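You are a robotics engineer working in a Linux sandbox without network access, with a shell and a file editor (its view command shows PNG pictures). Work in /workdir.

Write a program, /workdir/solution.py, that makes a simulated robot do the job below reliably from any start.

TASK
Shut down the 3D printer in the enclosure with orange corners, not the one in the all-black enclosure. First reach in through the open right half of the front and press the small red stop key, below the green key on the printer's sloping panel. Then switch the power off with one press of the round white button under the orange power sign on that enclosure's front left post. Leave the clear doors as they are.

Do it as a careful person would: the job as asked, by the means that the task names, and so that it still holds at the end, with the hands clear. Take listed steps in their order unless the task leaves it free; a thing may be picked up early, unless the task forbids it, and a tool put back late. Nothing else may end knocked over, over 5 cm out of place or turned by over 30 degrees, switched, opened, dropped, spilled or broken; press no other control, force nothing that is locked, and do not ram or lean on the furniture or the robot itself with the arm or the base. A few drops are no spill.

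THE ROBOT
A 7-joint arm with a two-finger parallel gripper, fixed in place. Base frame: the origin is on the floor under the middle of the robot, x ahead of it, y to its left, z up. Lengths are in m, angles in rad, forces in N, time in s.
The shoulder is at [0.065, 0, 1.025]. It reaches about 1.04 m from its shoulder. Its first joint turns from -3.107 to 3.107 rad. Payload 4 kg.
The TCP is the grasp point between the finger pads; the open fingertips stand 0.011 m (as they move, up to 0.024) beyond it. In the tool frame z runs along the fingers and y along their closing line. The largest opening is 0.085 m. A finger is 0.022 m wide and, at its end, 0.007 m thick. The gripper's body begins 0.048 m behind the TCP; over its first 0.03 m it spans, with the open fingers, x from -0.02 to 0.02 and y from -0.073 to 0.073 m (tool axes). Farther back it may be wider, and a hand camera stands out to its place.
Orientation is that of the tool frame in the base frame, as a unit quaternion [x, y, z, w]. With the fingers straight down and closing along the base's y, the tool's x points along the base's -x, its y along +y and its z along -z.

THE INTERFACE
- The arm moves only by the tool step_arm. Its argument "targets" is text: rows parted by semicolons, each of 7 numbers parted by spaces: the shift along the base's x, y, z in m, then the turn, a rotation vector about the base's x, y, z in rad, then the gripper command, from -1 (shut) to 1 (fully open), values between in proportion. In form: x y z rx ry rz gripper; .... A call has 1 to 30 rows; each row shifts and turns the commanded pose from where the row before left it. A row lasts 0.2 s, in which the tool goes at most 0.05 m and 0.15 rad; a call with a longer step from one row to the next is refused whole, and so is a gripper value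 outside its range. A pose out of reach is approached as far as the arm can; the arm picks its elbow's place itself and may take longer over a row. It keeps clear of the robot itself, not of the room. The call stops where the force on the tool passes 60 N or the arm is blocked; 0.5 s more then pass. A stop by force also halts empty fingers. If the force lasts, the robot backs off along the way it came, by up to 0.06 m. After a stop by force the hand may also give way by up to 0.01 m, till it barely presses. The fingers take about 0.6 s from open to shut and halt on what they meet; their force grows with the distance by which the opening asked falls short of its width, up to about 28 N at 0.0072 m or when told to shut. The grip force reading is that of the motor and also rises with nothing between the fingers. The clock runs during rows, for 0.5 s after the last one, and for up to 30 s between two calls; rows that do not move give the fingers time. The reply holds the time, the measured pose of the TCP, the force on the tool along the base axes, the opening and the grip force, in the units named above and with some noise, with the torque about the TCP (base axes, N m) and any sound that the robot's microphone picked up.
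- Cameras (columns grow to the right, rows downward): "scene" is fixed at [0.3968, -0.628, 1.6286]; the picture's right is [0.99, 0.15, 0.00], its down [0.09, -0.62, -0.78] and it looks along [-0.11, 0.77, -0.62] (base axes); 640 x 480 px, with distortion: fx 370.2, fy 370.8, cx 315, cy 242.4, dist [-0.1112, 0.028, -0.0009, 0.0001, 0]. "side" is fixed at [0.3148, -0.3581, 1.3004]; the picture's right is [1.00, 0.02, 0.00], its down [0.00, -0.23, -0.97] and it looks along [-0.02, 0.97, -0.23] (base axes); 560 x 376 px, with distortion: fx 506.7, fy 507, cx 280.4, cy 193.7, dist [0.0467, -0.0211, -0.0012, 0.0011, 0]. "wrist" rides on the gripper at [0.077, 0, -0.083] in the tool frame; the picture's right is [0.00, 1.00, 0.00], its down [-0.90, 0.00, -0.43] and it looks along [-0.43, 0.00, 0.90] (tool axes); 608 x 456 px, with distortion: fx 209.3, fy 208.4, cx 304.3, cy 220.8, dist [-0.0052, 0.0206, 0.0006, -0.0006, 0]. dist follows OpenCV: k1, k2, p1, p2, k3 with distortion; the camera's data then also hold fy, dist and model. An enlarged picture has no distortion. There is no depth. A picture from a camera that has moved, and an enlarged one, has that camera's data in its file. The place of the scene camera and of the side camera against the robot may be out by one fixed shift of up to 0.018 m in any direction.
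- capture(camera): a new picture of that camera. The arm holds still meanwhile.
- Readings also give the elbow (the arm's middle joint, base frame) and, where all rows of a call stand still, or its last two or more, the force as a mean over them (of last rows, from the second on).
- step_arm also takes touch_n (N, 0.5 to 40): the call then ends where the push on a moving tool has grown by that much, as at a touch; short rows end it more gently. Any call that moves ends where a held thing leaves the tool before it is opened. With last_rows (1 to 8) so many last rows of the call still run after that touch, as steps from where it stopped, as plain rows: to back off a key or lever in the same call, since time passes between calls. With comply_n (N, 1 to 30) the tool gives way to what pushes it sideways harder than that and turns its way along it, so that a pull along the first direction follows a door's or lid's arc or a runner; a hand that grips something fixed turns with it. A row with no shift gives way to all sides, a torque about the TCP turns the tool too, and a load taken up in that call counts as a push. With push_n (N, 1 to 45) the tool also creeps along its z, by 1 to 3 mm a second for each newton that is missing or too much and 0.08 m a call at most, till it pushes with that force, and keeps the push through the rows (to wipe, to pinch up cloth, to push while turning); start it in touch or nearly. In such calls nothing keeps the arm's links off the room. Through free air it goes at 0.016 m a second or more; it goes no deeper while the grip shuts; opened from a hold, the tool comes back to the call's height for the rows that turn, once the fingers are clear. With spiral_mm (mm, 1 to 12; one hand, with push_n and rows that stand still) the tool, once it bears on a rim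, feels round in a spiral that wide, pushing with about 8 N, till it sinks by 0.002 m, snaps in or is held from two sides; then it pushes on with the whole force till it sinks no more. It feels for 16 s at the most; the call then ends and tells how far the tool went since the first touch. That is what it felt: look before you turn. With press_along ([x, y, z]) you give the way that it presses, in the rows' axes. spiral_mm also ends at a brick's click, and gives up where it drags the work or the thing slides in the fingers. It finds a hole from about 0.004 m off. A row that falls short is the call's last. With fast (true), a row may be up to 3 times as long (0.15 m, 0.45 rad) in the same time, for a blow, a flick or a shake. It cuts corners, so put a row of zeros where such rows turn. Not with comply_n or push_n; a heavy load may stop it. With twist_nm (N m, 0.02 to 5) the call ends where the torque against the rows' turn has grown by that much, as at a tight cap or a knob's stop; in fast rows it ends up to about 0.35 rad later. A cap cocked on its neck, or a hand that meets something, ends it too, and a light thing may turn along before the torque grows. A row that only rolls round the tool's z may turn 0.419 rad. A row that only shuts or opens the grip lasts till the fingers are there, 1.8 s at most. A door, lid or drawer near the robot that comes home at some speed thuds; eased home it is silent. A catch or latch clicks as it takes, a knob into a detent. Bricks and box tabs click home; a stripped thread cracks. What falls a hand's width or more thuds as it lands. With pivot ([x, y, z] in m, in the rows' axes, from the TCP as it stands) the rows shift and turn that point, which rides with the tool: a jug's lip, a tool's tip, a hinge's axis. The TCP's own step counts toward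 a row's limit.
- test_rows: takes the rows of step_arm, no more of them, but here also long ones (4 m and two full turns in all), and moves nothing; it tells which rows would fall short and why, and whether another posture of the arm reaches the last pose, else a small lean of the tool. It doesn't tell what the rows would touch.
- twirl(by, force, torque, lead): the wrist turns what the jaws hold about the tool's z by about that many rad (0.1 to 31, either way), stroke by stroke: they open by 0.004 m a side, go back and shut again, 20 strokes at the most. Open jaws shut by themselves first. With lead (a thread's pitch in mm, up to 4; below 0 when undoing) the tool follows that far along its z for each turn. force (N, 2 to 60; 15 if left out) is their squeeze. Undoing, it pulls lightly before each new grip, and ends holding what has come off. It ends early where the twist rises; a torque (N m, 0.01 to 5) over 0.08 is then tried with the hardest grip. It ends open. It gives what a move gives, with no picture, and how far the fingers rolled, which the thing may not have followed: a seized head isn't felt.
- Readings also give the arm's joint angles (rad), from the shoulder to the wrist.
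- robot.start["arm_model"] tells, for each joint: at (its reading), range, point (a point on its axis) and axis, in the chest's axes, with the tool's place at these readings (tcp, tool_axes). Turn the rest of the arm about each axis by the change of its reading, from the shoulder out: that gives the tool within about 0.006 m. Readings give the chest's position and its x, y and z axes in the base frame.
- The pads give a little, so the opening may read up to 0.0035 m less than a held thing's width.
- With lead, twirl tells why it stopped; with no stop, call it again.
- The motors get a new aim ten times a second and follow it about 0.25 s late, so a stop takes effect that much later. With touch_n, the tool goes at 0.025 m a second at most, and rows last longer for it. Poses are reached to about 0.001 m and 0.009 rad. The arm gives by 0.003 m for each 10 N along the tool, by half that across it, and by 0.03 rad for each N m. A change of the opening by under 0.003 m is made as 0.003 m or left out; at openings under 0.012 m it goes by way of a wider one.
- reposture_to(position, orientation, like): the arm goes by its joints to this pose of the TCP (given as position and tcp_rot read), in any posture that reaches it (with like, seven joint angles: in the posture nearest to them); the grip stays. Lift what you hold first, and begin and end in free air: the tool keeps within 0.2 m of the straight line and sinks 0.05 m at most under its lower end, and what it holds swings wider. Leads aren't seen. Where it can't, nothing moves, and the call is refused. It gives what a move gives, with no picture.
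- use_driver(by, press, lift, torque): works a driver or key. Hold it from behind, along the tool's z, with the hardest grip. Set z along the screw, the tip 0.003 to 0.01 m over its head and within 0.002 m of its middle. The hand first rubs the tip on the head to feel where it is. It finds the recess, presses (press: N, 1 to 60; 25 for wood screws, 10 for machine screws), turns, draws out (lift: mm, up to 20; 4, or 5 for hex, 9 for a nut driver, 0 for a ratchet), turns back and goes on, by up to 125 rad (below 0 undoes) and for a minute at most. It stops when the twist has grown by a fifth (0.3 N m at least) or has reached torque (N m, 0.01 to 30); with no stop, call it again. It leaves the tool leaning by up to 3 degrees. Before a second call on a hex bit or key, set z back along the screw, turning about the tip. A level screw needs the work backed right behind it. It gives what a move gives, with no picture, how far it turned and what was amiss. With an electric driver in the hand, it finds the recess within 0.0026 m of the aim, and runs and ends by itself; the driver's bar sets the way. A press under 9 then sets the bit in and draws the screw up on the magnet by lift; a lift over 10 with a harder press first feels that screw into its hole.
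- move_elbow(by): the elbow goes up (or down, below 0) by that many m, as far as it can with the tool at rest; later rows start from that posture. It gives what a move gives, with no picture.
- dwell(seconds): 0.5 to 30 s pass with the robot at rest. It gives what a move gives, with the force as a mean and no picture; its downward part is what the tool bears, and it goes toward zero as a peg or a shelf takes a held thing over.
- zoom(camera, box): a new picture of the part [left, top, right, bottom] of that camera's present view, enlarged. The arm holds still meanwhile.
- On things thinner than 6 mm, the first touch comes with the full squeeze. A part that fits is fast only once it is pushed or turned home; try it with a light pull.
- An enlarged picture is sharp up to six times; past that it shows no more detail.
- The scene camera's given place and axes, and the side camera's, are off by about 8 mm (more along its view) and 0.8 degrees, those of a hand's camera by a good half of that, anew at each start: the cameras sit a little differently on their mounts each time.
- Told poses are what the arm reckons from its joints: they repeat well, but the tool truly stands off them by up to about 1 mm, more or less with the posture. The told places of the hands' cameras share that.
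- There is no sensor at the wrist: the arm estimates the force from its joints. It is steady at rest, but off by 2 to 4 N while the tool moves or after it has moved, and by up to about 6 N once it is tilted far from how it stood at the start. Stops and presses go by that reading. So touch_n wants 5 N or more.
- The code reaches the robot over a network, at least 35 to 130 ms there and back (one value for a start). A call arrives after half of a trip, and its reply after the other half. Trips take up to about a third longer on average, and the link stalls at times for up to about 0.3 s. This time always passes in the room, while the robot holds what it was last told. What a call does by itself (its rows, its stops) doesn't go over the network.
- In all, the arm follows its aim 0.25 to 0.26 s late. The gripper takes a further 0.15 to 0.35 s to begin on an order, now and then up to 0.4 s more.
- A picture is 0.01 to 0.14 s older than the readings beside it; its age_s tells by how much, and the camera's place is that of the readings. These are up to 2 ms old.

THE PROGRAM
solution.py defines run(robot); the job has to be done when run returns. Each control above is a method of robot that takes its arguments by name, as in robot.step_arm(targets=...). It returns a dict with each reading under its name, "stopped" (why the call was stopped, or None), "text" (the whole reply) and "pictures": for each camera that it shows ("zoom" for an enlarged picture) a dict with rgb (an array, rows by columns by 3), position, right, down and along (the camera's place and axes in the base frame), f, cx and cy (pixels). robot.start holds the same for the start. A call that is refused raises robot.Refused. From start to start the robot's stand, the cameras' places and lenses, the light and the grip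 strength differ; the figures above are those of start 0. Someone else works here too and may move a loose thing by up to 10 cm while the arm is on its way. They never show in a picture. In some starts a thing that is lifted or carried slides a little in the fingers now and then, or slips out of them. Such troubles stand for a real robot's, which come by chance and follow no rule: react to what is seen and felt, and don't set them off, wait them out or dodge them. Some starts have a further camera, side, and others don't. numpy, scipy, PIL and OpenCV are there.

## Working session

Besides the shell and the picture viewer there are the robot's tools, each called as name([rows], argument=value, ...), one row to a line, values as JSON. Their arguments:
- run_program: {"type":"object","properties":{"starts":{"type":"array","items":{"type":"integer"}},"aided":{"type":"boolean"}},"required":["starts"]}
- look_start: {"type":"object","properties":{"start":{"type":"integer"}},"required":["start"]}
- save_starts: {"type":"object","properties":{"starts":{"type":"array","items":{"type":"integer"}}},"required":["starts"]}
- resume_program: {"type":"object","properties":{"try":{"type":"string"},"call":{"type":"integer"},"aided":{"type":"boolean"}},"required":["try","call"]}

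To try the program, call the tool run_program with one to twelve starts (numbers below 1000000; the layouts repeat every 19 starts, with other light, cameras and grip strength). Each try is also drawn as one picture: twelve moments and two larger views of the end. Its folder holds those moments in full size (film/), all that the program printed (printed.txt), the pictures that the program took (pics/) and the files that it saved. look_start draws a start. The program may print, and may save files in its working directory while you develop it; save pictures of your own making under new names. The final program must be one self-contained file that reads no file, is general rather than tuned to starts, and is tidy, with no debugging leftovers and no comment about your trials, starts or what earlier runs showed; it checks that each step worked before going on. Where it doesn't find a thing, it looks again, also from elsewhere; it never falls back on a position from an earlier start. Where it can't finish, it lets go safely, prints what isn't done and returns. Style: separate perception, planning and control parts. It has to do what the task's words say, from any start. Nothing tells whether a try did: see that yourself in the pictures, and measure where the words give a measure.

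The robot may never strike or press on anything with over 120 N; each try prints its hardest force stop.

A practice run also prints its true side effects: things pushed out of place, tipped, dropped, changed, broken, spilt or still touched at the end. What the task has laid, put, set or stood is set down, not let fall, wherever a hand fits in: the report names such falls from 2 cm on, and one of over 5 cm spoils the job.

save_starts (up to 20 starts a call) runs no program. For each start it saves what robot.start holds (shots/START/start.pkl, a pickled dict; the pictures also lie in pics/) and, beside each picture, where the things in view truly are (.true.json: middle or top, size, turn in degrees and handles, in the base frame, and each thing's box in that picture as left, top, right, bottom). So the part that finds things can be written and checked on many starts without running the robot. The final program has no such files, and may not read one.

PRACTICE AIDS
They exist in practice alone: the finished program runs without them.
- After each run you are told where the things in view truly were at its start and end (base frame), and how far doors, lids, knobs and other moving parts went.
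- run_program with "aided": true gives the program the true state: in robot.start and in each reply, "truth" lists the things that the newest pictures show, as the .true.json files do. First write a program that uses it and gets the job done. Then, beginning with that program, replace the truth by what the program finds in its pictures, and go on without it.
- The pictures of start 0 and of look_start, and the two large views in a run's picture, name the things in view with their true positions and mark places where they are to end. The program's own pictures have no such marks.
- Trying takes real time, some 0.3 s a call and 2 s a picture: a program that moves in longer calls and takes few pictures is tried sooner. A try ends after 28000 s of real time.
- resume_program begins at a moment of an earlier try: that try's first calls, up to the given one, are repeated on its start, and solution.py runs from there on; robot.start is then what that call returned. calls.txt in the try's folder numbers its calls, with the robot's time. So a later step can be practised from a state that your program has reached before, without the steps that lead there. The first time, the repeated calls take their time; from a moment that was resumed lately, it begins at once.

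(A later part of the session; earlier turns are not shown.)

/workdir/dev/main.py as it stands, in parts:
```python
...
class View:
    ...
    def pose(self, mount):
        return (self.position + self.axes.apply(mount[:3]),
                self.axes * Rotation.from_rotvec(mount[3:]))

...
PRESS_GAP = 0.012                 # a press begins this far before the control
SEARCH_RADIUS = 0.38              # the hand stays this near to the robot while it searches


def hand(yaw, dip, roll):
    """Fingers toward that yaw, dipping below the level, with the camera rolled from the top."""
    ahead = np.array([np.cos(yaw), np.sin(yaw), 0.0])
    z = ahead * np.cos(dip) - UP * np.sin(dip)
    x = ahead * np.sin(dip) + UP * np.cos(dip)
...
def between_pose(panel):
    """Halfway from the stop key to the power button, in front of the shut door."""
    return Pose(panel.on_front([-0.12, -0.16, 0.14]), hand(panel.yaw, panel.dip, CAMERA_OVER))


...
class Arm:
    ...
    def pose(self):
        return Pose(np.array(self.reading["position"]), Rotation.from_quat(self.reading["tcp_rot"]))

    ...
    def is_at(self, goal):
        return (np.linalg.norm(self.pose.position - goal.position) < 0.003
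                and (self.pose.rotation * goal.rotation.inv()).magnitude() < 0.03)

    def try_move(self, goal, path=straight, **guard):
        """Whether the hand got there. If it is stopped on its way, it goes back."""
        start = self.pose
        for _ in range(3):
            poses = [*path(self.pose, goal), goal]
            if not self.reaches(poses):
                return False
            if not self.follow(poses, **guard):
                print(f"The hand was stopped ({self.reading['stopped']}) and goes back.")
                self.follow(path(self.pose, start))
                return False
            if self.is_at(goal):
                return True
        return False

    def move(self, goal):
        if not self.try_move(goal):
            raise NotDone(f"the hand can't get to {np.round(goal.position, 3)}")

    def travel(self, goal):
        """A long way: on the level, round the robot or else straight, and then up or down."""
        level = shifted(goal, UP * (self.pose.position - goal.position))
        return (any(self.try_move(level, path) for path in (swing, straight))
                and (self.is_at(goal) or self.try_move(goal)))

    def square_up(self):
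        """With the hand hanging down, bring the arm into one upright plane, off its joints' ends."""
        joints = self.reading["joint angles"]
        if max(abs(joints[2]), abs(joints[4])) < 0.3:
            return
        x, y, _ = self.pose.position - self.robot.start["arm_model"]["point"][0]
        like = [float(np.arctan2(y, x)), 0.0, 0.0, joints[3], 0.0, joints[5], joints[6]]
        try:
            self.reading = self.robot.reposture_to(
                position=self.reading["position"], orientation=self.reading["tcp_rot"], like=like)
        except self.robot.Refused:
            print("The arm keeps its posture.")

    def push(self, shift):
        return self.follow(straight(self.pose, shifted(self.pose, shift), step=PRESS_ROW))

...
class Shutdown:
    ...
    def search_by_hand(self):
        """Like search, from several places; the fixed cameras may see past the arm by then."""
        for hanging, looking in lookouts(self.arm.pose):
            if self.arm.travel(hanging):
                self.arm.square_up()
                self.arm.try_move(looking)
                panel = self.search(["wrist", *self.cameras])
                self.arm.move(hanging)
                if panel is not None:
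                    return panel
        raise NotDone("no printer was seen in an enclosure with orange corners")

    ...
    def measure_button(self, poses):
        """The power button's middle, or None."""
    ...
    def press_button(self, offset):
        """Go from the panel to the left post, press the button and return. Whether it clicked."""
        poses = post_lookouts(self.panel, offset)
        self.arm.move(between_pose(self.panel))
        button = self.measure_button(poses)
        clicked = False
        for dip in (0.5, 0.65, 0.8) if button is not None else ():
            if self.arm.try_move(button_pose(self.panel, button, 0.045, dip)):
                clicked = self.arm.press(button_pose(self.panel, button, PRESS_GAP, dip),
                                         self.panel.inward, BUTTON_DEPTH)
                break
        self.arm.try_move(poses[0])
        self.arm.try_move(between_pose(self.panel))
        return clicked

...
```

run_program(starts=[5,0,14,11], aided=true)

```text
start 5: the program ran to its end; ended at 47 s after 42 calls; force stops 0; side effects: none; picture: runs/015_start5/film.png
truly, at the start (base frame, m): orange enclosure printer stop key middle [0.501, 0.377, 0.958], slid to -0.0 (shut 0.0, open 0.002); orange enclosure power button middle [0.256, 0.578, 0.979], slid to -0.0 (shut 0.0, open 0.003); orange enclosure left door middle [0.357, 0.483, 1.146], turned to 0.0 degrees (shut 0.0, open 130.0); orange enclosure right door middle [0.568, 0.143, 1.146], turned to 121.0 degrees (shut 0.0, open 130.0); orange enclosure printer dial middle [0.419, 0.467, 0.969], turned to -50.0 degrees (shut -50.0, open 50.0); orange enclosure printer start key middle [0.512, 0.388, 0.974], slid to -0.0 (shut 0.0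, open 0.002); orange enclosure light key middle [0.612, 0.327, 1.347], slid to -0.0 (shut 0.0, open 0.002); orange nozzle drawer middle [0.444, 0.522, 0.84], slid to 0.0 (shut 0.0, open 0.16); orange tool drawer middle [0.57, 0.396, 0.84], slid to 0.0 (shut 0.0, open 0.16); blue cable clamp middle [0.616, 0.569, 1.005], turned -37.0 degrees; orange enclosure print head middle [0.697, 0.516, 1.062], slid to 0.078 (shut -0.11, open 0.11); unfinished blue print middle [0.684, 0.497, 0.998], turned -40.0 degrees; filament feed tube middle [0.738, 0.471, 1.242]
truly, at the end (base frame, m): orange enclosure printer stop key middle [0.501, 0.377, 0.958], slid to -0.0 (shut 0.0, open 0.002); orange enclosure power button middle [0.256, 0.578, 0.979], slid to -0.0 (shut 0.0, open 0.003); orange enclosure printer start key middle [0.512, 0.388, 0.974], slid to -0.0 (shut 0.0, open 0.002); orange enclosure left door middle [0.357, 0.483, 1.146], turned to 0.0 degrees (shut 0.0, open 130.0); orange enclosure right door middle [0.568, 0.143, 1.146], turned to 121.0 degrees (shut 0.0, open 130.0); orange enclosure printer dial middle [0.419, 0.467, 0.969], turned to -50.0 degrees (shut -50.0, open 50.0); orange tool drawer middle [0.57, 0.396, 0.84], slid to 0.0 (shut 0.0, open 0.16); orange enclosure light key middle [0.612, 0.327, 1.347], slid to -0.0 (shut 0.0, open 0.002); blue filament offcut middle [0.71, 0.339, 0.931], turned -61.0 degrees; orange nozzle drawer middle [0.444, 0.522, 0.84], slid to 0.0 (shut 0.0, open 0.16); unfinished blue print middle [0.684, 0.497, 0.998], turned -40.0 degrees; blue cable clamp middle [0.616, 0.569, 1.005], turned -37.0 degrees; orange enclosure print head middle [0.697, 0.516, 1.062], slid to 0.078 (shut -0.11, open 0.11); filament feed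 tube middle [0.738, 0.471, 1.242]; orange enclosure printer gantry middle [0.598, 0.663, 1.04], slid to -0.0 (shut -0.006, open 0.19); textured steel sheet middle [0.674, 0.602, 0.995], turned -45.0 degrees
truly, parts that move: orange enclosure printer stop key slides from 0 (shut) to 2 (open) mm: -0 at the start, -0 to -0 on the way, -0 at the end; orange enclosure power button slides from 0 (shut) to 3 (open) mm: -0 at the start, -0 to -0 on the way, -0 at the end; orange enclosure left door turns from 0 (shut) to 130 (open) degrees: 0 at the start, 0 to 0 on the way, 0 at the end; orange enclosure right door turns from 0 (shut) to 130 (open) degrees: 121 at the start, 121 to 121 on the way, 121 at the end; orange enclosure printer dial turns from -50 (shut) to 50 (open) degrees: -50 at the start, -50 to -50 on the way, -50 at the end; orange enclosure printer start key slides from 0 (shut) to 2 (open) mm: -0 at the start, -0 to -0 on the way, -0 at the end; orange enclosure light key slides from 0 (shut) to 2 (open) mm: -0 at the start, -0 to -0 on the way, -0 at the end; orange nozzle drawer slides from 0 (shut) to 160 (open) mm: 0 at the start, 0 to 0 on the way, 0 at the end
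L  1.0 -0.2 0.3 2.2 -0.2 0.3 1.9 | 0.02 -0.06
L0  -0.2 -0.2 -1.5 2.0 0.5 0.5 0.6 | -0.02 0.00
rep  0.1 0.2 -1.6 2.0 1.1 0.9 0.1 | 0.13 -0.00
L1  0.9 0.5 -1.0 2.3 1.9 1.2 -0.8 | 0.20 0.16
slack [1, 1, 1, 1, 1]
pre  1.0 0.7 -0.9 2.1 2.0 1.3 -0.7 | 0.21 0.22
O  -0.8 0.6 -2.1 2.2 1.3 0.8 -1.0 | 0.22 -0.19

start 0: the program ran to its end; ended at 50 s after 43 calls; force stops 0; side effects: none; picture: runs/015_start0/film.png
truly, at the start (base frame, m): orange enclosure printer stop key middle [0.572, 0.377, 0.958], slid to -0.0 (shut 0.0, open 0.002); orange enclosure power button middle [0.327, 0.578, 0.979], slid to -0.0 (shut 0.0, open 0.003); orange enclosure left door middle [0.428, 0.483, 1.146], turned to 0.0 degrees (shut 0.0, open 130.0)
truly, at the end (base frame, m): orange enclosure printer stop key middle [0.572, 0.377, 0.958], slid to -0.0 (shut 0.0, open 0.002); orange enclosure power button middle [0.327, 0.578, 0.979], slid to -0.0 (shut 0.0, open 0.003); orange enclosure printer start key middle [0.583, 0.388, 0.974], slid to -0.0 (shut 0.0, open 0.002); orange enclosure left door middle [0.428, 0.483, 1.146], turned to 0.0 degrees (shut 0.0, open 130.0); orange enclosure right door middle [0.639, 0.142, 1.146], turned to 121.0 degrees (shut 0.0, open 130.0); orange enclosure printer dial middle [0.49, 0.467, 0.969], turned to -50.0 degrees (shut -50.0, open 50.0); orange tool drawer middle [0.641, 0.396, 0.84], slid to 0.0 (shut 0.0, open 0.16); orange nozzle drawer middle [0.515, 0.522, 0.84], slid to 0.0 (shut 0.0, open 0.16); blue filament offcut middle [0.781, 0.338, 0.931], turned -61.0 degrees; unfinished blue print middle [0.755, 0.496, 0.998], turned -40.0 degrees; blue cable clamp middle [0.687, 0.569, 1.005], turned -37.0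 degrees; orange enclosure print head middle [0.768, 0.516, 1.062], slid to 0.078 (shut -0.11, open 0.11); filament feed tube middle [0.809, 0.471, 1.242]; orange enclosure printer gantry middle [0.669, 0.663, 1.04], slid to -0.0 (shut -0.006, open 0.19); textured steel sheet middle [0.745, 0.602, 0.995], turned -45.0 degrees; orange enclosure print bed middle [0.75, 0.607, 0.989], slid to -0.0 (shut -0.15, open 0.05)
truly, parts that move: orange enclosure printer stop key slides from 0 (shut) to 2 (open) mm: -0 at the start, -0 to -0 on the way, -0 at the end; orange enclosure power button slides from 0 (shut) to 3 (open) mm: -0 at the start, -0 to -0 on the way, -0 at the end; orange enclosure left door turns from 0 (shut) to 130 (open) degrees: 0 at the start, 0 to 0 on the way, 0 at the end; orange enclosure right door turns from 0 (shut) to 130 (open) degrees: 121 at the start, 121 to 121 on the way, 121 at the end; orange enclosure printer dial turns from -50 (shut) to 50 (open) degrees: -50 at the start, -50 to -50 on the way, -50 at the end; orange enclosure printer start key slides from 0 (shut) to 2 (open) mm: -0 at the start, -0 to -0 on the way, -0 at the end; orange tool drawer slides from 0 (shut) to 160 (open) mm: 0 at the start, 0 to 0 on the way, 0 at the end; orange nozzle drawer slides from 0 (shut) to 160 (open) mm: 0 at the start, 0 to 0 on the way, 0 at the end
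L  0.7 -0.0 0.3 2.1 -0.7 0.4 2.5 | 0.06 -0.01
L0  0.5 0.0 -0.8 2.0 0.8 0.5 0.5 | 0.07 -0.00
rep  -0.0 0.3 -1.5 2.0 1.2 0.8 0.2 | 0.17 -0.01
L1  0.6 0.6 -1.0 2.3 2.0 1.1 -0.7 | 0.24 0.12
slack [1, 1, 1, 1, 1]
pre  0.8 0.7 -0.9 2.1 2.1 1.1 -0.7 | 0.25 0.18
O  -0.8 0.5 -1.8 2.0 1.0 0.5 -0.7 | 0.19 -0.16

start 14: the program ran to its end; ended at 53 s after 43 calls; force stops 0; side effects: none; picture: runs/015_start14/film.png
truly, at the start (base frame, m): orange enclosure printer stop key middle [0.572, 0.306, 0.958], slid to -0.0 (shut 0.0, open 0.002); orange enclosure power button middle [0.327, 0.507, 0.979], slid to -0.0 (shut 0.0, open 0.003); orange enclosure right door middle [0.639, 0.072, 1.146], turned to 121.0 degrees (shut 0.0, open 130.0); orange enclosure left door middle [0.427, 0.412, 1.146], turned to 0.0 degrees (shut 0.0, open 130.0); orange enclosure printer start key middle [0.583, 0.317, 0.974], slid to -0.0 (shut 0.0, open 0.002)
truly, at the end (base frame, m): orange enclosure printer stop key middle [0.572, 0.306, 0.958], slid to -0.0 (shut 0.0, open 0.002); orange enclosure power button middle [0.327, 0.507, 0.979], slid to -0.0 (shut 0.0, open 0.003); orange enclosure printer start key middle [0.583, 0.317, 0.974], slid to -0.0 (shut 0.0, open 0.002); orange enclosure left door middle [0.427, 0.412, 1.146], turned to 0.0 degrees (shut 0.0, open 130.0); orange enclosure right door middle [0.639, 0.072, 1.146], turned to 121.0 degrees (shut 0.0, open 130.0); orange enclosure printer dial middle [0.49, 0.397, 0.969], turned to -50.0 degrees (shut -50.0, open 50.0); orange tool drawer middle [0.641, 0.325, 0.84], slid to 0.0 (shut 0.0, open 0.16); blue filament offcut middle [0.781, 0.268, 0.931], turned -61.0 degrees; orange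 nozzle drawer middle [0.515, 0.451, 0.84], slid to 0.0 (shut 0.0, open 0.16); unfinished blue print middle [0.755, 0.426, 0.998], turned -40.0 degrees; blue cable clamp middle [0.686, 0.499, 1.005], turned -37.0 degrees; orange enclosure print head middle [0.767, 0.446, 1.062], slid to 0.078 (shut -0.11, open 0.11); filament feed tube middle [0.809, 0.4, 1.242]; orange enclosure printer gantry middle [0.669, 0.593, 1.04], slid to -0.0 (shut -0.006, open 0.19); textured steel sheet middle [0.744, 0.531, 0.995], turned -45.0 degrees; orange enclosure print bed middle [0.75, 0.537, 0.989], slid to -0.0 (shut -0.15, open 0.05)
truly, parts that move: orange enclosure printer stop key slides from 0 (shut) to 2 (open) mm: -0 at the start, -0 to -0 on the way, -0 at the end; orange enclosure power button slides from 0 (shut) to 3 (open) mm: -0 at the start, -0 to -0 on the way, -0 at the end; orange enclosure right door turns from 0 (shut) to 130 (open) degrees: 121 at the start, 121 to 121 on the way, 121 at the end; orange enclosure left door turns from 0 (shut) to 130 (open) degrees: 0 at the start, 0 to 0 on the way, 0 at the end; orange enclosure printer start key slides from 0 (shut) to 2 (open) mm: -0 at the start, -0 to -0 on the way, -0 at the end; orange enclosure printer dial turns from -50 (shut) to 50 (open) degrees: -50 at the start, -50 to -50 on the way, -50 at the end; orange tool drawer slides from 0 (shut) to 160 (open) mm: 0 at the start, 0 to 0 on the way, 0 at the end; orange nozzle drawer slides from 0 (shut) to 160 (open) mm: 0 at the start, 0 to 0 on the way, 0 at the end
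L  0.8 -0.1 0.5 2.1 -0.8 0.5 2.8 | 0.04 -0.03
L0  0.4 -0.2 -0.6 2.1 0.3 0.4 1.0 | -0.01 -0.04
rep  -0.3 0.5 -2.0 2.1 1.3 1.1 0.1 | 0.26 -0.08
L1  0.4 0.6 -1.4 2.5 2.0 1.3 -0.7 | 0.29 0.08
slack [1, 1, 1, 1, 1]
pre  0.6 0.7 -1.2 2.3 2.1 1.4 -0.7 | 0.30 0.15
O  -0.9 1.0 -2.1 2.1 1.3 1.0 -0.8 | 0.27 -0.27

start 11: the program ran to its end; ended at 49 s after 43 calls; force stops 0; side effects: none; picture: runs/015_start11/film.png
truly, at the start (base frame, m): orange enclosure printer stop key middle [0.537, 0.342, 0.958], slid to -0.0 (shut 0.0, open 0.002); orange enclosure power button middle [0.292, 0.542, 0.979], slid to -0.0 (shut 0.0, open 0.003); orange enclosure left door middle [0.392, 0.448, 1.146], turned to 0.0 degrees (shut 0.0, open 130.0)
truly, at the end (base frame, m): orange enclosure printer stop key middle [0.537, 0.342, 0.958], slid to -0.0 (shut 0.0, open 0.002); orange enclosure power button middle [0.292, 0.542, 0.979], slid to -0.0 (shut 0.0, open 0.003); orange enclosure printer start key middle [0.547, 0.352, 0.974], slid to -0.0 (shut 0.0, open 0.002); orange enclosure left door middle [0.392, 0.448, 1.146], turned to 0.0 degrees (shut 0.0, open 130.0); orange enclosure right door middle [0.604, 0.107, 1.146], turned to 121.0 degrees (shut 0.0, open 130.0); orange enclosure printer dial middle [0.454, 0.432, 0.969], turned to -50.0 degrees (shut -50.0, open 50.0); orange tool drawer middle [0.606, 0.36, 0.84], slid to 0.0 (shut 0.0, open 0.16); orange enclosure light key middle [0.648, 0.291, 1.347], slid to -0.0 (shut 0.0, open 0.002); blue filament offcut middle [0.746, 0.303, 0.931], turned -61.0 degrees; orange nozzle drawer middle [0.48, 0.487, 0.84], slid to 0.0 (shut 0.0, open 0.16); unfinished blue print middle [0.72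, 0.461, 0.998], turned -40.0 degrees; blue cable clamp middle [0.651, 0.534, 1.005], turned -37.0 degrees; orange enclosure print head middle [0.732, 0.481, 1.062], slid to 0.078 (shut -0.11, open 0.11); filament feed tube middle [0.774, 0.435, 1.242]; orange enclosure printer gantry middle [0.634, 0.628, 1.04], slid to -0.0 (shut -0.006, open 0.19); textured steel sheet middle [0.709, 0.566, 0.995], turned -45.0 degrees
truly, parts that move: orange enclosure printer stop key slides from 0 (shut) to 2 (open) mm: -0 at the start, -0 to -0 on the way, -0 at the end; orange enclosure power button slides from 0 (shut) to 3 (open) mm: -0 at the start, -0 to -0 on the way, -0 at the end; orange enclosure left door turns from 0 (shut) to 130 (open) degrees: 0 at the start, 0 to 0 on the way, 0 at the end; orange enclosure right door turns from 0 (shut) to 130 (open) degrees: 121 at the start, 121 to 121 on the way, 121 at the end; orange enclosure printer dial turns from -50 (shut) to 50 (open) degrees: -50 at the start, -50 to -50 on the way, -50 at the end; orange enclosure printer start key slides from 0 (shut) to 2 (open) mm: -0 at the start, -0 to -0 on the way, -0 at the end; orange enclosure light key slides from 0 (shut) to 2 (open) mm: -0 at the start, -0 to -0 on the way, -0 at the end; orange tool drawer slides from 0 (shut) to 160 (open) mm: 0 at the start, 0 to 0 on the way, 0 at the end
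L  0.5 -0.1 0.2 2.2 -0.7 0.4 2.5 | 0.02 -0.03
L0  -0.0 -0.3 -1.1 2.1 0.1 0.4 1.1 | -0.05 -0.01
rep  0.8 -0.1 -0.5 2.1 0.7 0.5 0.5 | 0.03 -0.04
L1  0.9 0.4 -0.8 2.4 2.0 1.0 -0.9 | 0.16 0.11
slack [1, 1, 1, 1, 1]
pre  1.0 0.5 -0.7 2.2 2.0 1.1 -0.9 | 0.18 0.17
O  1.0 -0.2 0.6 2.2 -0.5 0.4 0.8 | 0.03 -0.06
```

```bash
cd /workdir; python3 - <<'EOF'
s=open('dev/main.py').read()
a=s.index("    def square_up(self):"); b=s.index("    def push(self, shift):")
s=s[:a]+'''    def reposture(self, posture):
        """Keep the hand's pose and bring the joints near to that posture."""
        joints = self.reading["joint angles"]
        like = [now if wish is None else wish for now, wish in zip(joints, posture)]
        x, y, _ = self.pose.position - self.robot.start["arm_model"]["point"][0]
        like[0] += float(np.arctan2(y, x))
        if np.allclose(like, joints, rtol=0, atol=0.3):
            return
        try:
            self.reading = self.robot.reposture_to(
                position=self.reading["position"], orientation=self.reading["tcp_rot"], like=like)
        except self.robot.Refused:
            print("The arm keeps its posture.")

'''+s[b:]
s=s.replace("self.arm.square_up()","self.arm.reposture(UPRIGHT)")
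s=s.replace('''while it searches

''','''while it searches

# Postures of the arm. The first joint counts from the hand's bearing; None leaves a joint free.
UPRIGHT = (0.0, 0.0, 0.0, None, 0.0, None, None)          # far from the joints' ends
ELBOW_RIGHT = (-0.8, 0.5, -1.2, None, 1.5, 1.0, -0.3)     # away from the robot's own mast

''',1)
s=s.replace('''        self.arm.move(between_pose(self.panel))
        button = self.measure_button(poses)
''','''        self.arm.move(between_pose(self.panel))
        self.arm.try_move(poses[0])
        self.arm.reposture(ELBOW_RIGHT)
        button = self.measure_button(poses)
''')
s=s.replace('''        start = self.pose
        for _ in range(3):
            poses = [*path(self.pose, goal), goal]
''','''        start = self.pose
        for _ in range(3):
            if self.is_at(goal):
                return True
            poses = [*path(self.pose, goal), goal]
''').replace('''                return False
            if self.is_at(goal):
                return True
        return False
''','''                return False
        return self.is_at(goal)
''').replace('''        return (any(self.try_move(level, path) for path in (swing, straight))
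                and (self.is_at(goal) or self.try_move(goal)))
''','''        return any(self.try_move(level, path) for path in (swing, straight)) and self.try_move(goal)
''')
open('dev/main.py','w').write(s)
EOF
cat dev/main.py dev/dbg.py > solution.py; python3 -c "import solution"; python3 -c "
print([(n,n%19) for n in (24,39,43,47,51,55,58,62,100,104)])"
```

```text
[(24, 5), (39, 1), (43, 5), (47, 9), (51, 13), (55, 17), (58, 1), (62, 5), (100, 5), (104, 9)]
```

run_program(starts=[24,39,47,51,55,25,26,38])

```text
start 24: the program ran to its end; ended at 61 s after 66 calls; force stops 0; side effects: none; picture: runs/016_start24/film.png
truly, at the start (base frame, m): orange enclosure printer stop key middle [0.501, 0.377, 0.958], slid to -0.0 (shut 0.0, open 0.002); orange enclosure power button middle [0.256, 0.578, 0.979], slid to -0.0 (shut 0.0, open 0.003); orange enclosure left door middle [0.357, 0.483, 1.146], turned to 0.0 degrees (shut 0.0, open 130.0); orange enclosure printer dial middle [0.419, 0.467, 0.969], turned to -50.0 degrees (shut -50.0, open 50.0)
truly, at the end (base frame, m): orange enclosure printer stop key middle [0.501, 0.377, 0.958], slid to -0.0 (shut 0.0, open 0.002); orange enclosure power button middle [0.256, 0.578, 0.979], slid to -0.0 (shut 0.0, open 0.003); orange enclosure left door middle [0.357, 0.483, 1.146], turned to 0.0 degrees (shut 0.0, open 130.0); orange enclosure right door middle [0.568, 0.142, 1.146], turned to 121.0 degrees (shut 0.0, open 130.0); orange enclosure printer dial middle [0.419, 0.467, 0.969], turned to -50.0 degrees (shut -50.0, open 50.0); orange enclosure printer start key middle [0.512, 0.388, 0.974], slid to -0.0 (shut 0.0, open 0.002)
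truly, parts that move: orange enclosure printer stop key slides from 0 (shut) to 2 (open) mm: -0 at the start, -0 to 2 on the way, -0 at the end; orange enclosure power button slides from 0 (shut) to 3 (open) mm: -0 at the start, -0 to 3 on the way, -0 at the end; orange enclosure left door turns from 0 (shut) to 130 (open) degrees: 0 at the start, 0 to 0 on the way, 0 at the end; orange enclosure printer dial turns from -50 (shut) to 50 (open) degrees: -50 at the start, -50 to -50 on the way, -50 at the end; orange enclosure right door turns from 0 (shut) to 130 (open) degrees: 121 at the start, 121 to 121 on the way, 121 at the end; orange enclosure printer start key slides from 0 (shut) to 2 (open) mm: -0 at the start, -0 to -0 on the way, -0 at the end; 0.4 mm nozzle case lid turns from 0 (shut) to 150 (open) degrees: -0 at the start, -0 to -0 on the way, -0 at the end; orange tool drawer slides from 0 (shut) to 160 (open) mm: 0 at the start, 0 to 0 on the way, 0 at the end
The stop key was pressed and the power is off.
scene,side cand[0.493, 0.357, 0.963] y45 True key[0.5026, 0.3758, 0.9583] y44.8 d43.2 True <click 16N> txt0.22 but[0.2563, 0.5769, 0.9804] <click 16N> txt0.00 elbow v<-0.32 door>0.32 z>1.35 J [1.2, 0.7, 1.4, 2.3, 2.0, 1.7, 1.7]

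start 39: the program ran to its end; ended at 60 s after 66 calls; force stops 0; side effects: none; picture: runs/016_start39/film.png
truly, at the start (base frame, m): orange enclosure printer stop key middle [0.501, 0.377, 0.958], slid to -0.0 (shut 0.0, open 0.002); orange enclosure power button middle [0.256, 0.578, 0.979], slid to -0.0 (shut 0.0, open 0.003); orange enclosure left door middle [0.357, 0.483, 1.146], turned to 0.0 degrees (shut 0.0, open 130.0); orange enclosure right door middle [0.568, 0.143, 1.146], turned to 121.0 degrees (shut 0.0, open 130.0); orange enclosure printer dial middle [0.419, 0.467, 0.969], turned to -50.0 degrees (shut -50.0, open 50.0); orange enclosure printer start key middle [0.512, 0.388, 0.974], slid to -0.0 (shut 0.0, open 0.002); orange enclosure light key middle [0.612, 0.327, 1.347], slid to -0.0 (shut 0.0, open 0.002); orange nozzle drawer middle [0.444, 0.522, 0.84], slid to 0.0 (shut 0.0, open 0.16)
truly, at the end (base frame, m): orange enclosure printer stop key middle [0.501, 0.377, 0.958], slid to -0.0 (shut 0.0, open 0.002); orange enclosure power button middle [0.256, 0.578, 0.979], slid to -0.0 (shut 0.0, open 0.003); orange enclosure left door middle [0.357, 0.483, 1.146], turned to 0.0 degrees (shut 0.0, open 130.0); orange enclosure right door middle [0.568, 0.143, 1.146], turned to 121.0 degrees (shut 0.0, open 130.0); orange enclosure printer dial middle [0.419, 0.467, 0.969], turned to -50.0 degrees (shut -50.0, open 50.0); orange enclosure printer start key middle [0.512, 0.388, 0.974], slid to -0.0 (shut 0.0, open 0.002); orange enclosure light key middle [0.612, 0.327, 1.347], slid to -0.0 (shut 0.0, open 0.002)
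truly, parts that move: orange enclosure printer stop key slides from 0 (shut) to 2 (open) mm: -0 at the start, -0 to 2 on the way, -0 at the end; orange enclosure power button slides from 0 (shut) to 3 (open) mm: -0 at the start, -0 to 3 on the way, -0 at the end; orange enclosure left door turns from 0 (shut) to 130 (open) degrees: 0 at the start, 0 to 0 on the way, 0 at the end; orange enclosure right door turns from 0 (shut) to 130 (open) degrees: 121 at the start, 121 to 121 on the way, 121 at the end; orange enclosure printer dial turns from -50 (shut) to 50 (open) degrees: -50 at the start, -50 to -50 on the way, -50 at the end; orange enclosure printer start key slides from 0 (shut) to 2 (open) mm: -0 at the start, -0 to -0 on the way, -0 at the end; orange enclosure light key slides from 0 (shut) to 2 (open) mm: -0 at the start, -0 to -0 on the way, -0 at the end; orange nozzle drawer slides from 0 (shut) to 160 (open) mm: 0 at the start, 0 to 0 on the way, 0 at the end
The stop key was pressed and the power is off.
scene,side cand[0.483, 0.374, 0.958] y45 True key[0.499, 0.3749, 0.96] y44.7 d43.3 True <click 13N> txt0.22 but[0.2548, 0.5758, 0.9819] <click 9N> txt0.00 elbow v<-0.32 door>0.27 z>1.34 J [1.1, 0.7, 2.4, 2.3, 2.0, 1.8, 1.9]

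start 47: the program ran to its end; ended at 60 s after 68 calls; force stops 0; side effects: none; picture: runs/016_start47/film.png
truly, at the start (base frame, m): orange enclosure printer stop key middle [0.501, 0.377, 0.958], slid to -0.0 (shut 0.0, open 0.002); orange enclosure power button middle [0.256, 0.578, 0.979], slid to -0.0 (shut 0.0, open 0.003); orange enclosure left door middle [0.357, 0.483, 1.146], turned to 0.0 degrees (shut 0.0, open 130.0); orange enclosure right door middle [0.568, 0.143, 1.146], turned to 121.0 degrees (shut 0.0, open 130.0); orange enclosure printer dial middle [0.419, 0.467, 0.969], turned to -50.0 degrees (shut -50.0, open 50.0); orange enclosure printer start key middle [0.512, 0.388, 0.974], slid to -0.0 (shut 0.0, open 0.002); orange nozzle drawer middle [0.444, 0.522, 0.84], slid to 0.0 (shut 0.0, open 0.16); orange tool drawer middle [0.57, 0.396, 0.84], slid to 0.0 (shut 0.0, open 0.16)
truly, at the end (base frame, m): orange enclosure printer stop key middle [0.501, 0.377, 0.958], slid to -0.0 (shut 0.0, open 0.002); orange enclosure power button middle [0.256, 0.578, 0.979], slid to -0.0 (shut 0.0, open 0.003); orange enclosure left door middle [0.357, 0.483, 1.146], turned to 0.0 degrees (shut 0.0, open 130.0); orange enclosure right door middle [0.568, 0.143, 1.146], turned to 121.0 degrees (shut 0.0, open 130.0); orange enclosure printer dial middle [0.419, 0.467, 0.969], turned to -50.0 degrees (shut -50.0, open 50.0); orange enclosure printer start key middle [0.512, 0.388, 0.974], slid to -0.0 (shut 0.0, open 0.002)
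truly, parts that move: orange enclosure printer stop key slides from 0 (shut) to 2 (open) mm: -0 at the start, -0 to 2 on the way, -0 at the end; orange enclosure power button slides from 0 (shut) to 3 (open) mm: -0 at the start, -0 to 3 on the way, -0 at the end; orange enclosure left door turns from 0 (shut) to 130 (open) degrees: 0 at the start, 0 to 0 on the way, 0 at the end; orange enclosure right door turns from 0 (shut) to 130 (open) degrees: 121 at the start, 121 to 121 on the way, 121 at the end; orange enclosure printer dial turns from -50 (shut) to 50 (open) degrees: -50 at the start, -50 to -50 on the way, -50 at the end; orange enclosure printer start key slides from 0 (shut) to 2 (open) mm: -0 at the start, -0 to -0 on the way, -0 at the end; orange nozzle drawer slides from 0 (shut) to 160 (open) mm: 0 at the start, 0 to 0 on the way, 0 at the end; orange tool drawer slides from 0 (shut) to 160 (open) mm: 0 at the start, 0 to 0 on the way, 0 at the end
The stop key was pressed and the power is off.
scene,side cand[0.478, 0.354, 0.976] y44 True key[0.4985, 0.3773, 0.9591] y44.8 d43.2 True <click 11N> txt0.24 but[0.253, 0.5778, 0.9819] <click 11N> txt0.00 elbow v<-0.32 door>0.33 z>1.36 J [1.1, 0.7, 1.5, 2.3, 2.0, 1.7, 1.8]

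start 51: the program ran to its end; ended at 65 s after 66 calls; force stops 0; side effects: none; picture: runs/016_start51/film.png
truly, at the start (base frame, m): orange enclosure printer stop key middle [0.501, 0.377, 0.958], slid to -0.0 (shut 0.0, open 0.002); orange enclosure power button middle [0.256, 0.578, 0.979], slid to -0.0 (shut 0.0, open 0.003); orange enclosure left door middle [0.357, 0.483, 1.146], turned to 0.0 degrees (shut 0.0, open 130.0); orange enclosure printer dial middle [0.419, 0.467, 0.969], turned to -50.0 degrees (shut -50.0, open 50.0)
truly, at the end (base frame, m): orange enclosure printer stop key middle [0.501, 0.377, 0.958], slid to -0.0 (shut 0.0, open 0.002); orange enclosure power button middle [0.256, 0.578, 0.979], slid to -0.0 (shut 0.0, open 0.003); orange enclosure left door middle [0.357, 0.483, 1.146], turned to 0.0 degrees (shut 0.0, open 130.0); orange enclosure right door middle [0.568, 0.143, 1.146], turned to 121.0 degrees (shut 0.0, open 130.0); orange enclosure printer dial middle [0.419, 0.467, 0.969], turned to -50.0 degrees (shut -50.0, open 50.0); orange enclosure printer start key middle [0.512, 0.388, 0.974], slid to -0.0 (shut 0.0, open 0.002)
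truly, parts that move: orange enclosure printer stop key slides from 0 (shut) to 2 (open) mm: -0 at the start, -0 to 2 on the way, -0 at the end; orange enclosure power button slides from 0 (shut) to 3 (open) mm: -0 at the start, -0 to 3 on the way, -0 at the end; orange enclosure left door turns from 0 (shut) to 130 (open) degrees: 0 at the start, 0 to 0 on the way, 0 at the end; orange enclosure printer dial turns from -50 (shut) to 50 (open) degrees: -50 at the start, -50 to -50 on the way, -50 at the end; orange enclosure right door turns from 0 (shut) to 130 (open) degrees: 121 at the start, 121 to 121 on the way, 121 at the end; orange enclosure printer start key slides from 0 (shut) to 2 (open) mm: -0 at the start, -0 to -0 on the way, -0 at the end; 0.4 mm nozzle case lid turns from 0 (shut) to 150 (open) degrees: -0 at the start, -0 to -0 on the way, -0 at the end; 0.25 mm nozzle case lid turns from 0 (shut) to 150 (open) degrees: -0 at the start, -0 to -0 on the way, -0 at the end
The stop key was pressed and the power is off.
scene,side cand[0.512, 0.381, 0.969] y44 True key[0.5001, 0.3782, 0.9597] y45.2 d43.0 True <click 18N> txt0.19 but[0.2535, 0.5789, 0.9821] <click 12N> txt0.00 elbow v<-0.32 door>0.27 z>1.34 J [1.3, 0.7, 2.4, 2.3, 2.0, 1.8, 1.6]

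start 55: the program ran to its end; ended at 65 s after 66 calls; force stops 0; side effects: none; picture: runs/016_start55/film.png
truly, at the start (base frame, m): orange enclosure printer stop key middle [0.572, 0.306, 0.958], slid to -0.0 (shut 0.0, open 0.002); orange enclosure power button middle [0.327, 0.507, 0.979], slid to -0.0 (shut 0.0, open 0.003); orange enclosure left door middle [0.428, 0.412, 1.146], turned to 0.0 degrees (shut 0.0, open 130.0); orange enclosure printer dial middle [0.49, 0.396, 0.969], turned to -50.0 degrees (shut -50.0, open 50.0); orange enclosure printer start key middle [0.583, 0.317, 0.974], slid to -0.0 (shut 0.0, open 0.002)
truly, at the end (base frame, m): orange enclosure printer stop key middle [0.572, 0.306, 0.958], slid to -0.0 (shut 0.0, open 0.002); orange enclosure power button middle [0.327, 0.507, 0.979], slid to -0.0 (shut 0.0, open 0.003); orange enclosure left door middle [0.428, 0.412, 1.146], turned to 0.0 degrees (shut 0.0, open 130.0); orange enclosure right door middle [0.639, 0.072, 1.146], turned to 121.0 degrees (shut 0.0, open 130.0); orange enclosure printer dial middle [0.49, 0.396, 0.969], turned to -50.0 degrees (shut -50.0, open 50.0); orange enclosure printer start key middle [0.583, 0.317, 0.974], slid to -0.0 (shut 0.0, open 0.002); orange enclosure light key middle [0.683, 0.256, 1.347], slid to -0.0 (shut 0.0, open 0.002)
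truly, parts that move: orange enclosure printer stop key slides from 0 (shut) to 2 (open) mm: -0 at the start, -0 to 2 on the way, -0 at the end; orange enclosure power button slides from 0 (shut) to 3 (open) mm: -0 at the start, -0 to 3 on the way, -0 at the end; orange enclosure left door turns from 0 (shut) to 130 (open) degrees: 0 at the start, 0 to 0 on the way, 0 at the end; orange enclosure printer dial turns from -50 (shut) to 50 (open) degrees: -50 at the start, -50 to -50 on the way, -50 at the end; orange enclosure printer start key slides from 0 (shut) to 2 (open) mm: -0 at the start, -0 to -0 on the way, -0 at the end; orange enclosure right door turns from 0 (shut) to 130 (open) degrees: 121 at the start, 121 to 121 on the way, 121 at the end; orange enclosure light key slides from 0 (shut) to 2 (open) mm: -0 at the start, -0 to -0 on the way, -0 at the end; 0.4 mm nozzle case lid turns from 0 (shut) to 150 (open) degrees: -0 at the start, -0 to -0 on the way, -0 at the end
The stop key was pressed and the power is off.
scene,side cand[0.566, 0.3, 0.968] y45 True key[0.5731, 0.307, 0.9582] y44.9 d43.2 True <click 20N> txt0.22 but[0.3263, 0.5092, 0.9798] <click 12N> txt0.00 elbow v<-0.31 door>0.35 z>1.28 J [1.2, 0.9, 2.4, 2.4, 2.1, 1.8, 2.6]

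start 25: the program ran to its end; ended at 67 s after 67 calls; force stops 0; side effects: none; picture: runs/016_start25/film.png
truly, at the start (base frame, m): orange enclosure printer stop key middle [0.572, 0.306, 0.958], slid to -0.0 (shut 0.0, open 0.002); orange enclosure power button middle [0.327, 0.507, 0.979], slid to -0.0 (shut 0.0, open 0.003); orange enclosure left door middle [0.428, 0.412, 1.146], turned to 0.0 degrees (shut 0.0, open 130.0)
truly, at the end (base frame, m): orange enclosure printer stop key middle [0.572, 0.306, 0.958], slid to -0.0 (shut 0.0, open 0.002); orange enclosure power button middle [0.327, 0.507, 0.979], slid to -0.0 (shut 0.0, open 0.003); orange enclosure left door middle [0.428, 0.412, 1.146], turned to 0.0 degrees (shut 0.0, open 130.0); orange enclosure right door middle [0.639, 0.072, 1.146], turned to 121.0 degrees (shut 0.0, open 130.0); orange enclosure printer dial middle [0.49, 0.396, 0.969], turned to -50.0 degrees (shut -50.0, open 50.0); orange enclosure printer start key middle [0.583, 0.317, 0.974], slid to -0.0 (shut 0.0, open 0.002); orange enclosure light key middle [0.683, 0.256, 1.347], slid to -0.0 (shut 0.0, open 0.002); hex key middle [0.61, 0.296, 0.833], turned -41.0 degrees
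truly, parts that move: orange enclosure printer stop key slides from 0 (shut) to 2 (open) mm: -0 at the start, -0 to 2 on the way, -0 at the end; orange enclosure power button slides from 0 (shut) to 3 (open) mm: -0 at the start, -0 to 3 on the way, -0 at the end; orange enclosure left door turns from 0 (shut) to 130 (open) degrees: 0 at the start, 0 to 0 on the way, 0 at the end; orange enclosure right door turns from 0 (shut) to 130 (open) degrees: 121 at the start, 121 to 121 on the way, 121 at the end; orange enclosure printer start key slides from 0 (shut) to 2 (open) mm: -0 at the start, -0 to -0 on the way, -0 at the end; orange enclosure printer dial turns from -50 (shut) to 50 (open) degrees: -50 at the start, -50 to -50 on the way, -50 at the end; orange enclosure light key slides from 0 (shut) to 2 (open) mm: -0 at the start, -0 to -0 on the way, -0 at the end; 0.4 mm nozzle case lid turns from 0 (shut) to 150 (open) degrees: -0 at the start, -0 to -0 on the way, -0 at the end
The stop key was pressed and the power is off.
scene,side cand[0.573, 0.277, 0.973] y45 True key[0.573, 0.306, 0.9578] y44.7 d42.9 True <click 21N> txt0.21 but[0.327, 0.5067, 0.9802] <click 16N> txt0.00 elbow v<-0.31 door>0.34 z>1.27 J [1.3, 1.0, 2.4, 2.5, 2.1, 1.8, 2.4]

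start 26: the program ran to its end; ended at 68 s after 66 calls; force stops 0; side effects: none; picture: runs/016_start26/film.png
truly, at the start (base frame, m): orange enclosure printer stop key middle [0.537, 0.342, 0.958], slid to -0.0 (shut 0.0, open 0.002); orange enclosure power button middle [0.292, 0.542, 0.979], slid to -0.0 (shut 0.0, open 0.003); orange enclosure right door middle [0.604, 0.107, 1.146], turned to 121.0 degrees (shut 0.0, open 130.0); orange enclosure light key middle [0.648, 0.292, 1.347], slid to -0.0 (shut 0.0, open 0.002); orange enclosure left door middle [0.392, 0.448, 1.146], turned to 0.0 degrees (shut 0.0, open 130.0); orange enclosure printer start key middle [0.547, 0.352, 0.974], slid to -0.0 (shut 0.0, open 0.002); black enclosure left door middle [0.816, -0.048, 1.23], turned to 99.0 degrees (shut 0.0, open 130.0)
truly, at the end (base frame, m): orange enclosure printer stop key middle [0.537, 0.342, 0.958], slid to -0.0 (shut 0.0, open 0.002); orange enclosure power button middle [0.292, 0.542, 0.979], slid to -0.0 (shut 0.0, open 0.003); orange enclosure left door middle [0.392, 0.448, 1.146], turned to 0.0 degrees (shut 0.0, open 130.0); orange enclosure right door middle [0.604, 0.107, 1.146], turned to 121.0 degrees (shut 0.0, open 130.0); orange enclosure printer dial middle [0.454, 0.432, 0.969], turned to -50.0 degrees (shut -50.0, open 50.0); orange enclosure printer start key middle [0.547, 0.352, 0.974], slid to -0.0 (shut 0.0, open 0.002); orange enclosure light key middle [0.648, 0.292, 1.347], slid to -0.0 (shut 0.0, open 0.002)
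truly, parts that move: orange enclosure printer stop key slides from 0 (shut) to 2 (open) mm: -0 at the start, -0 to 2 on the way, -0 at the end; orange enclosure power button slides from 0 (shut) to 3 (open) mm: -0 at the start, -0 to 3 on the way, -0 at the end; orange enclosure right door turns from 0 (shut) to 130 (open) degrees: 121 at the start, 121 to 121 on the way, 121 at the end; orange enclosure light key slides from 0 (shut) to 2 (open) mm: -0 at the start, -0 to -0 on the way, -0 at the end; orange enclosure left door turns from 0 (shut) to 130 (open) degrees: 0 at the start, 0 to 0 on the way, 0 at the end; orange enclosure printer start key slides from 0 (shut) to 2 (open) mm: -0 at the start, -0 to -0 on the way, -0 at the end; black enclosure left door turns from 0 (shut) to 130 (open) degrees: 99 at the start, 99 to 99 on the way, 99 at the end; orange enclosure printer dial turns from -50 (shut) to 50 (open) degrees: -50 at the start, -50 to -50 on the way, -50 at the end
The stop key was pressed and the power is off.
scene,side cand[0.524, 0.325, 0.987] y44 True key[0.5362, 0.3412, 0.9588] y44.9 d43.1 True <click 17N> txt0.21 but[0.29, 0.542, 0.9808] <click 12N> txt0.00 elbow v<-0.37 door>0.41 z>1.39 J [1.9, 0.5, 1.2, 2.4, 2.0, 1.8, 2.1]

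start 38: the program ran to its end; ended at 65 s after 67 calls; force stops 0; side effects: none; picture: runs/016_start38/film.png
truly, at the start (base frame, m): orange enclosure printer stop key middle [0.572, 0.377, 0.958], slid to -0.0 (shut 0.0, open 0.002); orange enclosure power button middle [0.327, 0.578, 0.979], slid to -0.0 (shut 0.0, open 0.003); orange enclosure left door middle [0.427, 0.483, 1.146], turned to 0.0 degrees (shut 0.0, open 130.0)
truly, at the end (base frame, m): orange enclosure printer stop key middle [0.572, 0.377, 0.958], slid to -0.0 (shut 0.0, open 0.002); orange enclosure power button middle [0.327, 0.578, 0.979], slid to -0.0 (shut 0.0, open 0.003); orange enclosure left door middle [0.427, 0.483, 1.146], turned to 0.0 degrees (shut 0.0, open 130.0); orange enclosure right door middle [0.639, 0.143, 1.146], turned to 121.0 degrees (shut 0.0, open 130.0); orange enclosure printer dial middle [0.49, 0.467, 0.969], turned to -50.0 degrees (shut -50.0, open 50.0); orange enclosure printer start key middle [0.583, 0.388, 0.974], slid to -0.0 (shut 0.0, open 0.002)
truly, parts that move: orange enclosure printer stop key slides from 0 (shut) to 2 (open) mm: -0 at the start, -0 to 2 on the way, -0 at the end; orange enclosure power button slides from 0 (shut) to 3 (open) mm: -0 at the start, -0 to 3 on the way, -0 at the end; orange enclosure left door turns from 0 (shut) to 130 (open) degrees: 0 at the start, 0 to 0 on the way, 0 at the end; orange enclosure right door turns from 0 (shut) to 130 (open) degrees: 121 at the start, 121 to 121 on the way, 121 at the end; orange enclosure printer dial turns from -50 (shut) to 50 (open) degrees: -50 at the start, -50 to -50 on the way, -50 at the end; orange enclosure printer start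 key slides from 0 (shut) to 2 (open) mm: -0 at the start, -0 to -0 on the way, -0 at the end; orange tool drawer slides from 0 (shut) to 160 (open) mm: 0 at the start, 0 to 0 on the way, 0 at the end; orange nozzle drawer slides from 0 (shut) to 160 (open) mm: 0 at the start, 0 to 0 on the way, 0 at the end
The stop key was pressed and the power is off.
scene,side cand[0.544, 0.355, 0.97] y45 True key[0.5707, 0.3766, 0.9582] y45.1 d43.3 True <click 17N> txt0.18 but[0.3254, 0.5779, 0.9795] <click 14N> txt0.00 elbow v<-0.36 door>0.36 z>1.34 J [1.1, 0.7, 2.2, 2.3, 2.1, 1.7, 2.4]
```

save_starts(starts=[200,201,202,203,204,205,206,207,208,209,210,211,212,213,214,215,216,217,218,219])

```text
shots/200: start.pkl, pics/000_scene.true.json, pics/000_wrist.true.json, pics/000_side.true.json
shots/201: start.pkl, pics/000_scene.true.json, pics/000_wrist.true.json, pics/000_side.true.json
shots/202: start.pkl, pics/000_scene.true.json, pics/000_wrist.true.json, pics/000_side.true.json
shots/203: start.pkl, pics/000_scene.true.json, pics/000_wrist.true.json, pics/000_side.true.json
shots/204: start.pkl, pics/000_scene.true.json, pics/000_wrist.true.json, pics/000_side.true.json
shots/205: start.pkl, pics/000_scene.true.json, pics/000_wrist.true.json, pics/000_side.true.json
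shots/206: start.pkl, pics/000_scene.true.json, pics/000_wrist.true.json, pics/000_side.true.json
shots/207: start.pkl, pics/000_scene.true.json, pics/000_wrist.true.json, pics/000_side.true.json
shots/208: start.pkl, pics/000_scene.true.json, pics/000_wrist.true.json, pics/000_side.true.json
shots/209: start.pkl, pics/000_scene.true.json, pics/000_wrist.true.json, pics/000_side.true.json
shots/210: start.pkl, pics/000_scene.true.json, pics/000_wrist.true.json, pics/000_side.true.json
shots/211: start.pkl, pics/000_scene.true.json, pics/000_wrist.true.json, pics/000_side.true.json
shots/212: start.pkl, pics/000_scene.true.json, pics/000_wrist.true.json, pics/000_side.true.json
shots/213: start.pkl, pics/000_scene.true.json, pics/000_wrist.true.json, pics/000_side.true.json
shots/214: start.pkl, pics/000_scene.true.json, pics/000_wrist.true.json, pics/000_side.true.json
shots/215: start.pkl, pics/000_scene.true.json, pics/000_wrist.true.json, pics/000_side.true.json
shots/216: start.pkl, pics/000_scene.true.json, pics/000_wrist.true.json, pics/000_side.true.json
shots/217: start.pkl, pics/000_scene.true.json, pics/000_wrist.true.json, pics/000_side.true.json
shots/218: start.pkl, pics/000_scene.true.json, pics/000_wrist.true.json, pics/000_side.true.json
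shots/219: start.pkl, pics/000_scene.true.json, pics/000_wrist.true.json, pics/000_side.true.json
```

save_starts(starts=[220,221,222,223,224,225,226,227,228,229,230,231,232,233,234,235,236,237,238,239])

```text
shots/220: start.pkl, pics/000_scene.true.json, pics/000_wrist.true.json, pics/000_side.true.json
shots/221: start.pkl, pics/000_scene.true.json, pics/000_wrist.true.json, pics/000_side.true.json
shots/222: start.pkl, pics/000_scene.true.json, pics/000_wrist.true.json, pics/000_side.true.json
shots/223: start.pkl, pics/000_scene.true.json, pics/000_wrist.true.json, pics/000_side.true.json
shots/224: start.pkl, pics/000_scene.true.json, pics/000_wrist.true.json, pics/000_side.true.json
shots/225: start.pkl, pics/000_scene.true.json, pics/000_wrist.true.json, pics/000_side.true.json
shots/226: start.pkl, pics/000_scene.true.json, pics/000_wrist.true.json, pics/000_side.true.json
shots/227: start.pkl, pics/000_scene.true.json, pics/000_wrist.true.json, pics/000_side.true.json
shots/228: start.pkl, pics/000_scene.true.json, pics/000_wrist.true.json, pics/000_side.true.json
shots/229: start.pkl, pics/000_scene.true.json, pics/000_wrist.true.json, pics/000_side.true.json
shots/230: start.pkl, pics/000_scene.true.json, pics/000_wrist.true.json, pics/000_side.true.json
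shots/231: start.pkl, pics/000_scene.true.json, pics/000_wrist.true.json, pics/000_side.true.json
shots/232: start.pkl, pics/000_scene.true.json, pics/000_wrist.true.json, pics/000_side.true.json
shots/233: start.pkl, pics/000_scene.true.json, pics/000_wrist.true.json, pics/000_side.true.json
shots/234: start.pkl, pics/000_scene.true.json, pics/000_wrist.true.json, pics/000_side.true.json
shots/235: start.pkl, pics/000_scene.true.json, pics/000_wrist.true.json, pics/000_side.true.json
shots/236: start.pkl, pics/000_scene.true.json, pics/000_wrist.true.json, pics/000_side.true.json
shots/237: start.pkl, pics/000_scene.true.json, pics/000_wrist.true.json, pics/000_side.true.json
shots/238: start.pkl, pics/000_scene.true.json, pics/000_wrist.true.json, pics/000_side.true.json
shots/239: start.pkl, pics/000_scene.true.json, pics/000_wrist.true.json, pics/000_side.true.json
```

save_starts(starts=[240,241,242,243,244,245,246,247,248,249,250,251,252,253,254,255,256,257,258,259])

```text
shots/240: start.pkl, pics/000_scene.true.json, pics/000_wrist.true.json, pics/000_side.true.json
shots/241: start.pkl, pics/000_scene.true.json, pics/000_wrist.true.json, pics/000_side.true.json
shots/242: start.pkl, pics/000_scene.true.json, pics/000_wrist.true.json, pics/000_side.true.json
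shots/243: start.pkl, pics/000_scene.true.json, pics/000_wrist.true.json, pics/000_side.true.json
shots/244: start.pkl, pics/000_scene.true.json, pics/000_wrist.true.json, pics/000_side.true.json
shots/245: start.pkl, pics/000_scene.true.json, pics/000_wrist.true.json, pics/000_side.true.json
shots/246: start.pkl, pics/000_scene.true.json, pics/000_wrist.true.json, pics/000_side.true.json
shots/247: start.pkl, pics/000_scene.true.json, pics/000_wrist.true.json, pics/000_side.true.json
shots/248: start.pkl, pics/000_scene.true.json, pics/000_wrist.true.json, pics/000_side.true.json
shots/249: start.pkl, pics/000_scene.true.json, pics/000_wrist.true.json, pics/000_side.true.json
shots/250: start.pkl, pics/000_scene.true.json, pics/000_wrist.true.json, pics/000_side.true.json
shots/251: start.pkl, pics/000_scene.true.json, pics/000_wrist.true.json, pics/000_side.true.json
shots/252: start.pkl, pics/000_scene.true.json, pics/000_wrist.true.json, pics/000_side.true.json
shots/253: start.pkl, pics/000_scene.true.json, pics/000_wrist.true.json, pics/000_side.true.json
shots/254: start.pkl, pics/000_scene.true.json, pics/000_wrist.true.json, pics/000_side.true.json
shots/255: start.pkl, pics/000_scene.true.json, pics/000_wrist.true.json, pics/000_side.true.json
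shots/256: start.pkl, pics/000_scene.true.json, pics/000_wrist.true.json, pics/000_side.true.json
shots/257: start.pkl, pics/000_scene.true.json, pics/000_wrist.true.json, pics/000_side.true.json
shots/258: start.pkl, pics/000_scene.true.json, pics/000_wrist.true.json, pics/000_side.true.json
shots/259: start.pkl, pics/000_scene.true.json, pics/000_wrist.true.json, pics/000_side.true.json
```

save_starts(starts=[260,261,262,263,264,265,266,267,268,269,270,271,272,273,274,275,276,277,278,279])

```text
shots/260: start.pkl, pics/000_scene.true.json, pics/000_wrist.true.json, pics/000_side.true.json
shots/261: start.pkl, pics/000_scene.true.json, pics/000_wrist.true.json, pics/000_side.true.json
shots/262: start.pkl, pics/000_scene.true.json, pics/000_wrist.true.json, pics/000_side.true.json
shots/263: start.pkl, pics/000_scene.true.json, pics/000_wrist.true.json, pics/000_side.true.json
shots/264: start.pkl, pics/000_scene.true.json, pics/000_wrist.true.json, pics/000_side.true.json
shots/265: start.pkl, pics/000_scene.true.json, pics/000_wrist.true.json, pics/000_side.true.json
shots/266: start.pkl, pics/000_scene.true.json, pics/000_wrist.true.json, pics/000_side.true.json
shots/267: start.pkl, pics/000_scene.true.json, pics/000_wrist.true.json, pics/000_side.true.json
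shots/268: start.pkl, pics/000_scene.true.json, pics/000_wrist.true.json, pics/000_side.true.json
shots/269: start.pkl, pics/000_scene.true.json, pics/000_wrist.true.json, pics/000_side.true.json
shots/270: start.pkl, pics/000_scene.true.json, pics/000_wrist.true.json, pics/000_side.true.json
shots/271: start.pkl, pics/000_scene.true.json, pics/000_wrist.true.json, pics/000_side.true.json
shots/272: start.pkl, pics/000_scene.true.json, pics/000_wrist.true.json, pics/000_side.true.json
shots/273: start.pkl, pics/000_scene.true.json, pics/000_wrist.true.json, pics/000_side.true.json
shots/274: start.pkl, pics/000_scene.true.json, pics/000_wrist.true.json, pics/000_side.true.json
shots/275: start.pkl, pics/000_scene.true.json, pics/000_wrist.true.json, pics/000_side.true.json
shots/276: start.pkl, pics/000_scene.true.json, pics/000_wrist.true.json, pics/000_side.true.json
shots/277: start.pkl, pics/000_scene.true.json, pics/000_wrist.true.json, pics/000_side.true.json
shots/278: start.pkl, pics/000_scene.true.json, pics/000_wrist.true.json, pics/000_side.true.json
shots/279: start.pkl, pics/000_scene.true.json, pics/000_wrist.true.json, pics/000_side.true.json
```

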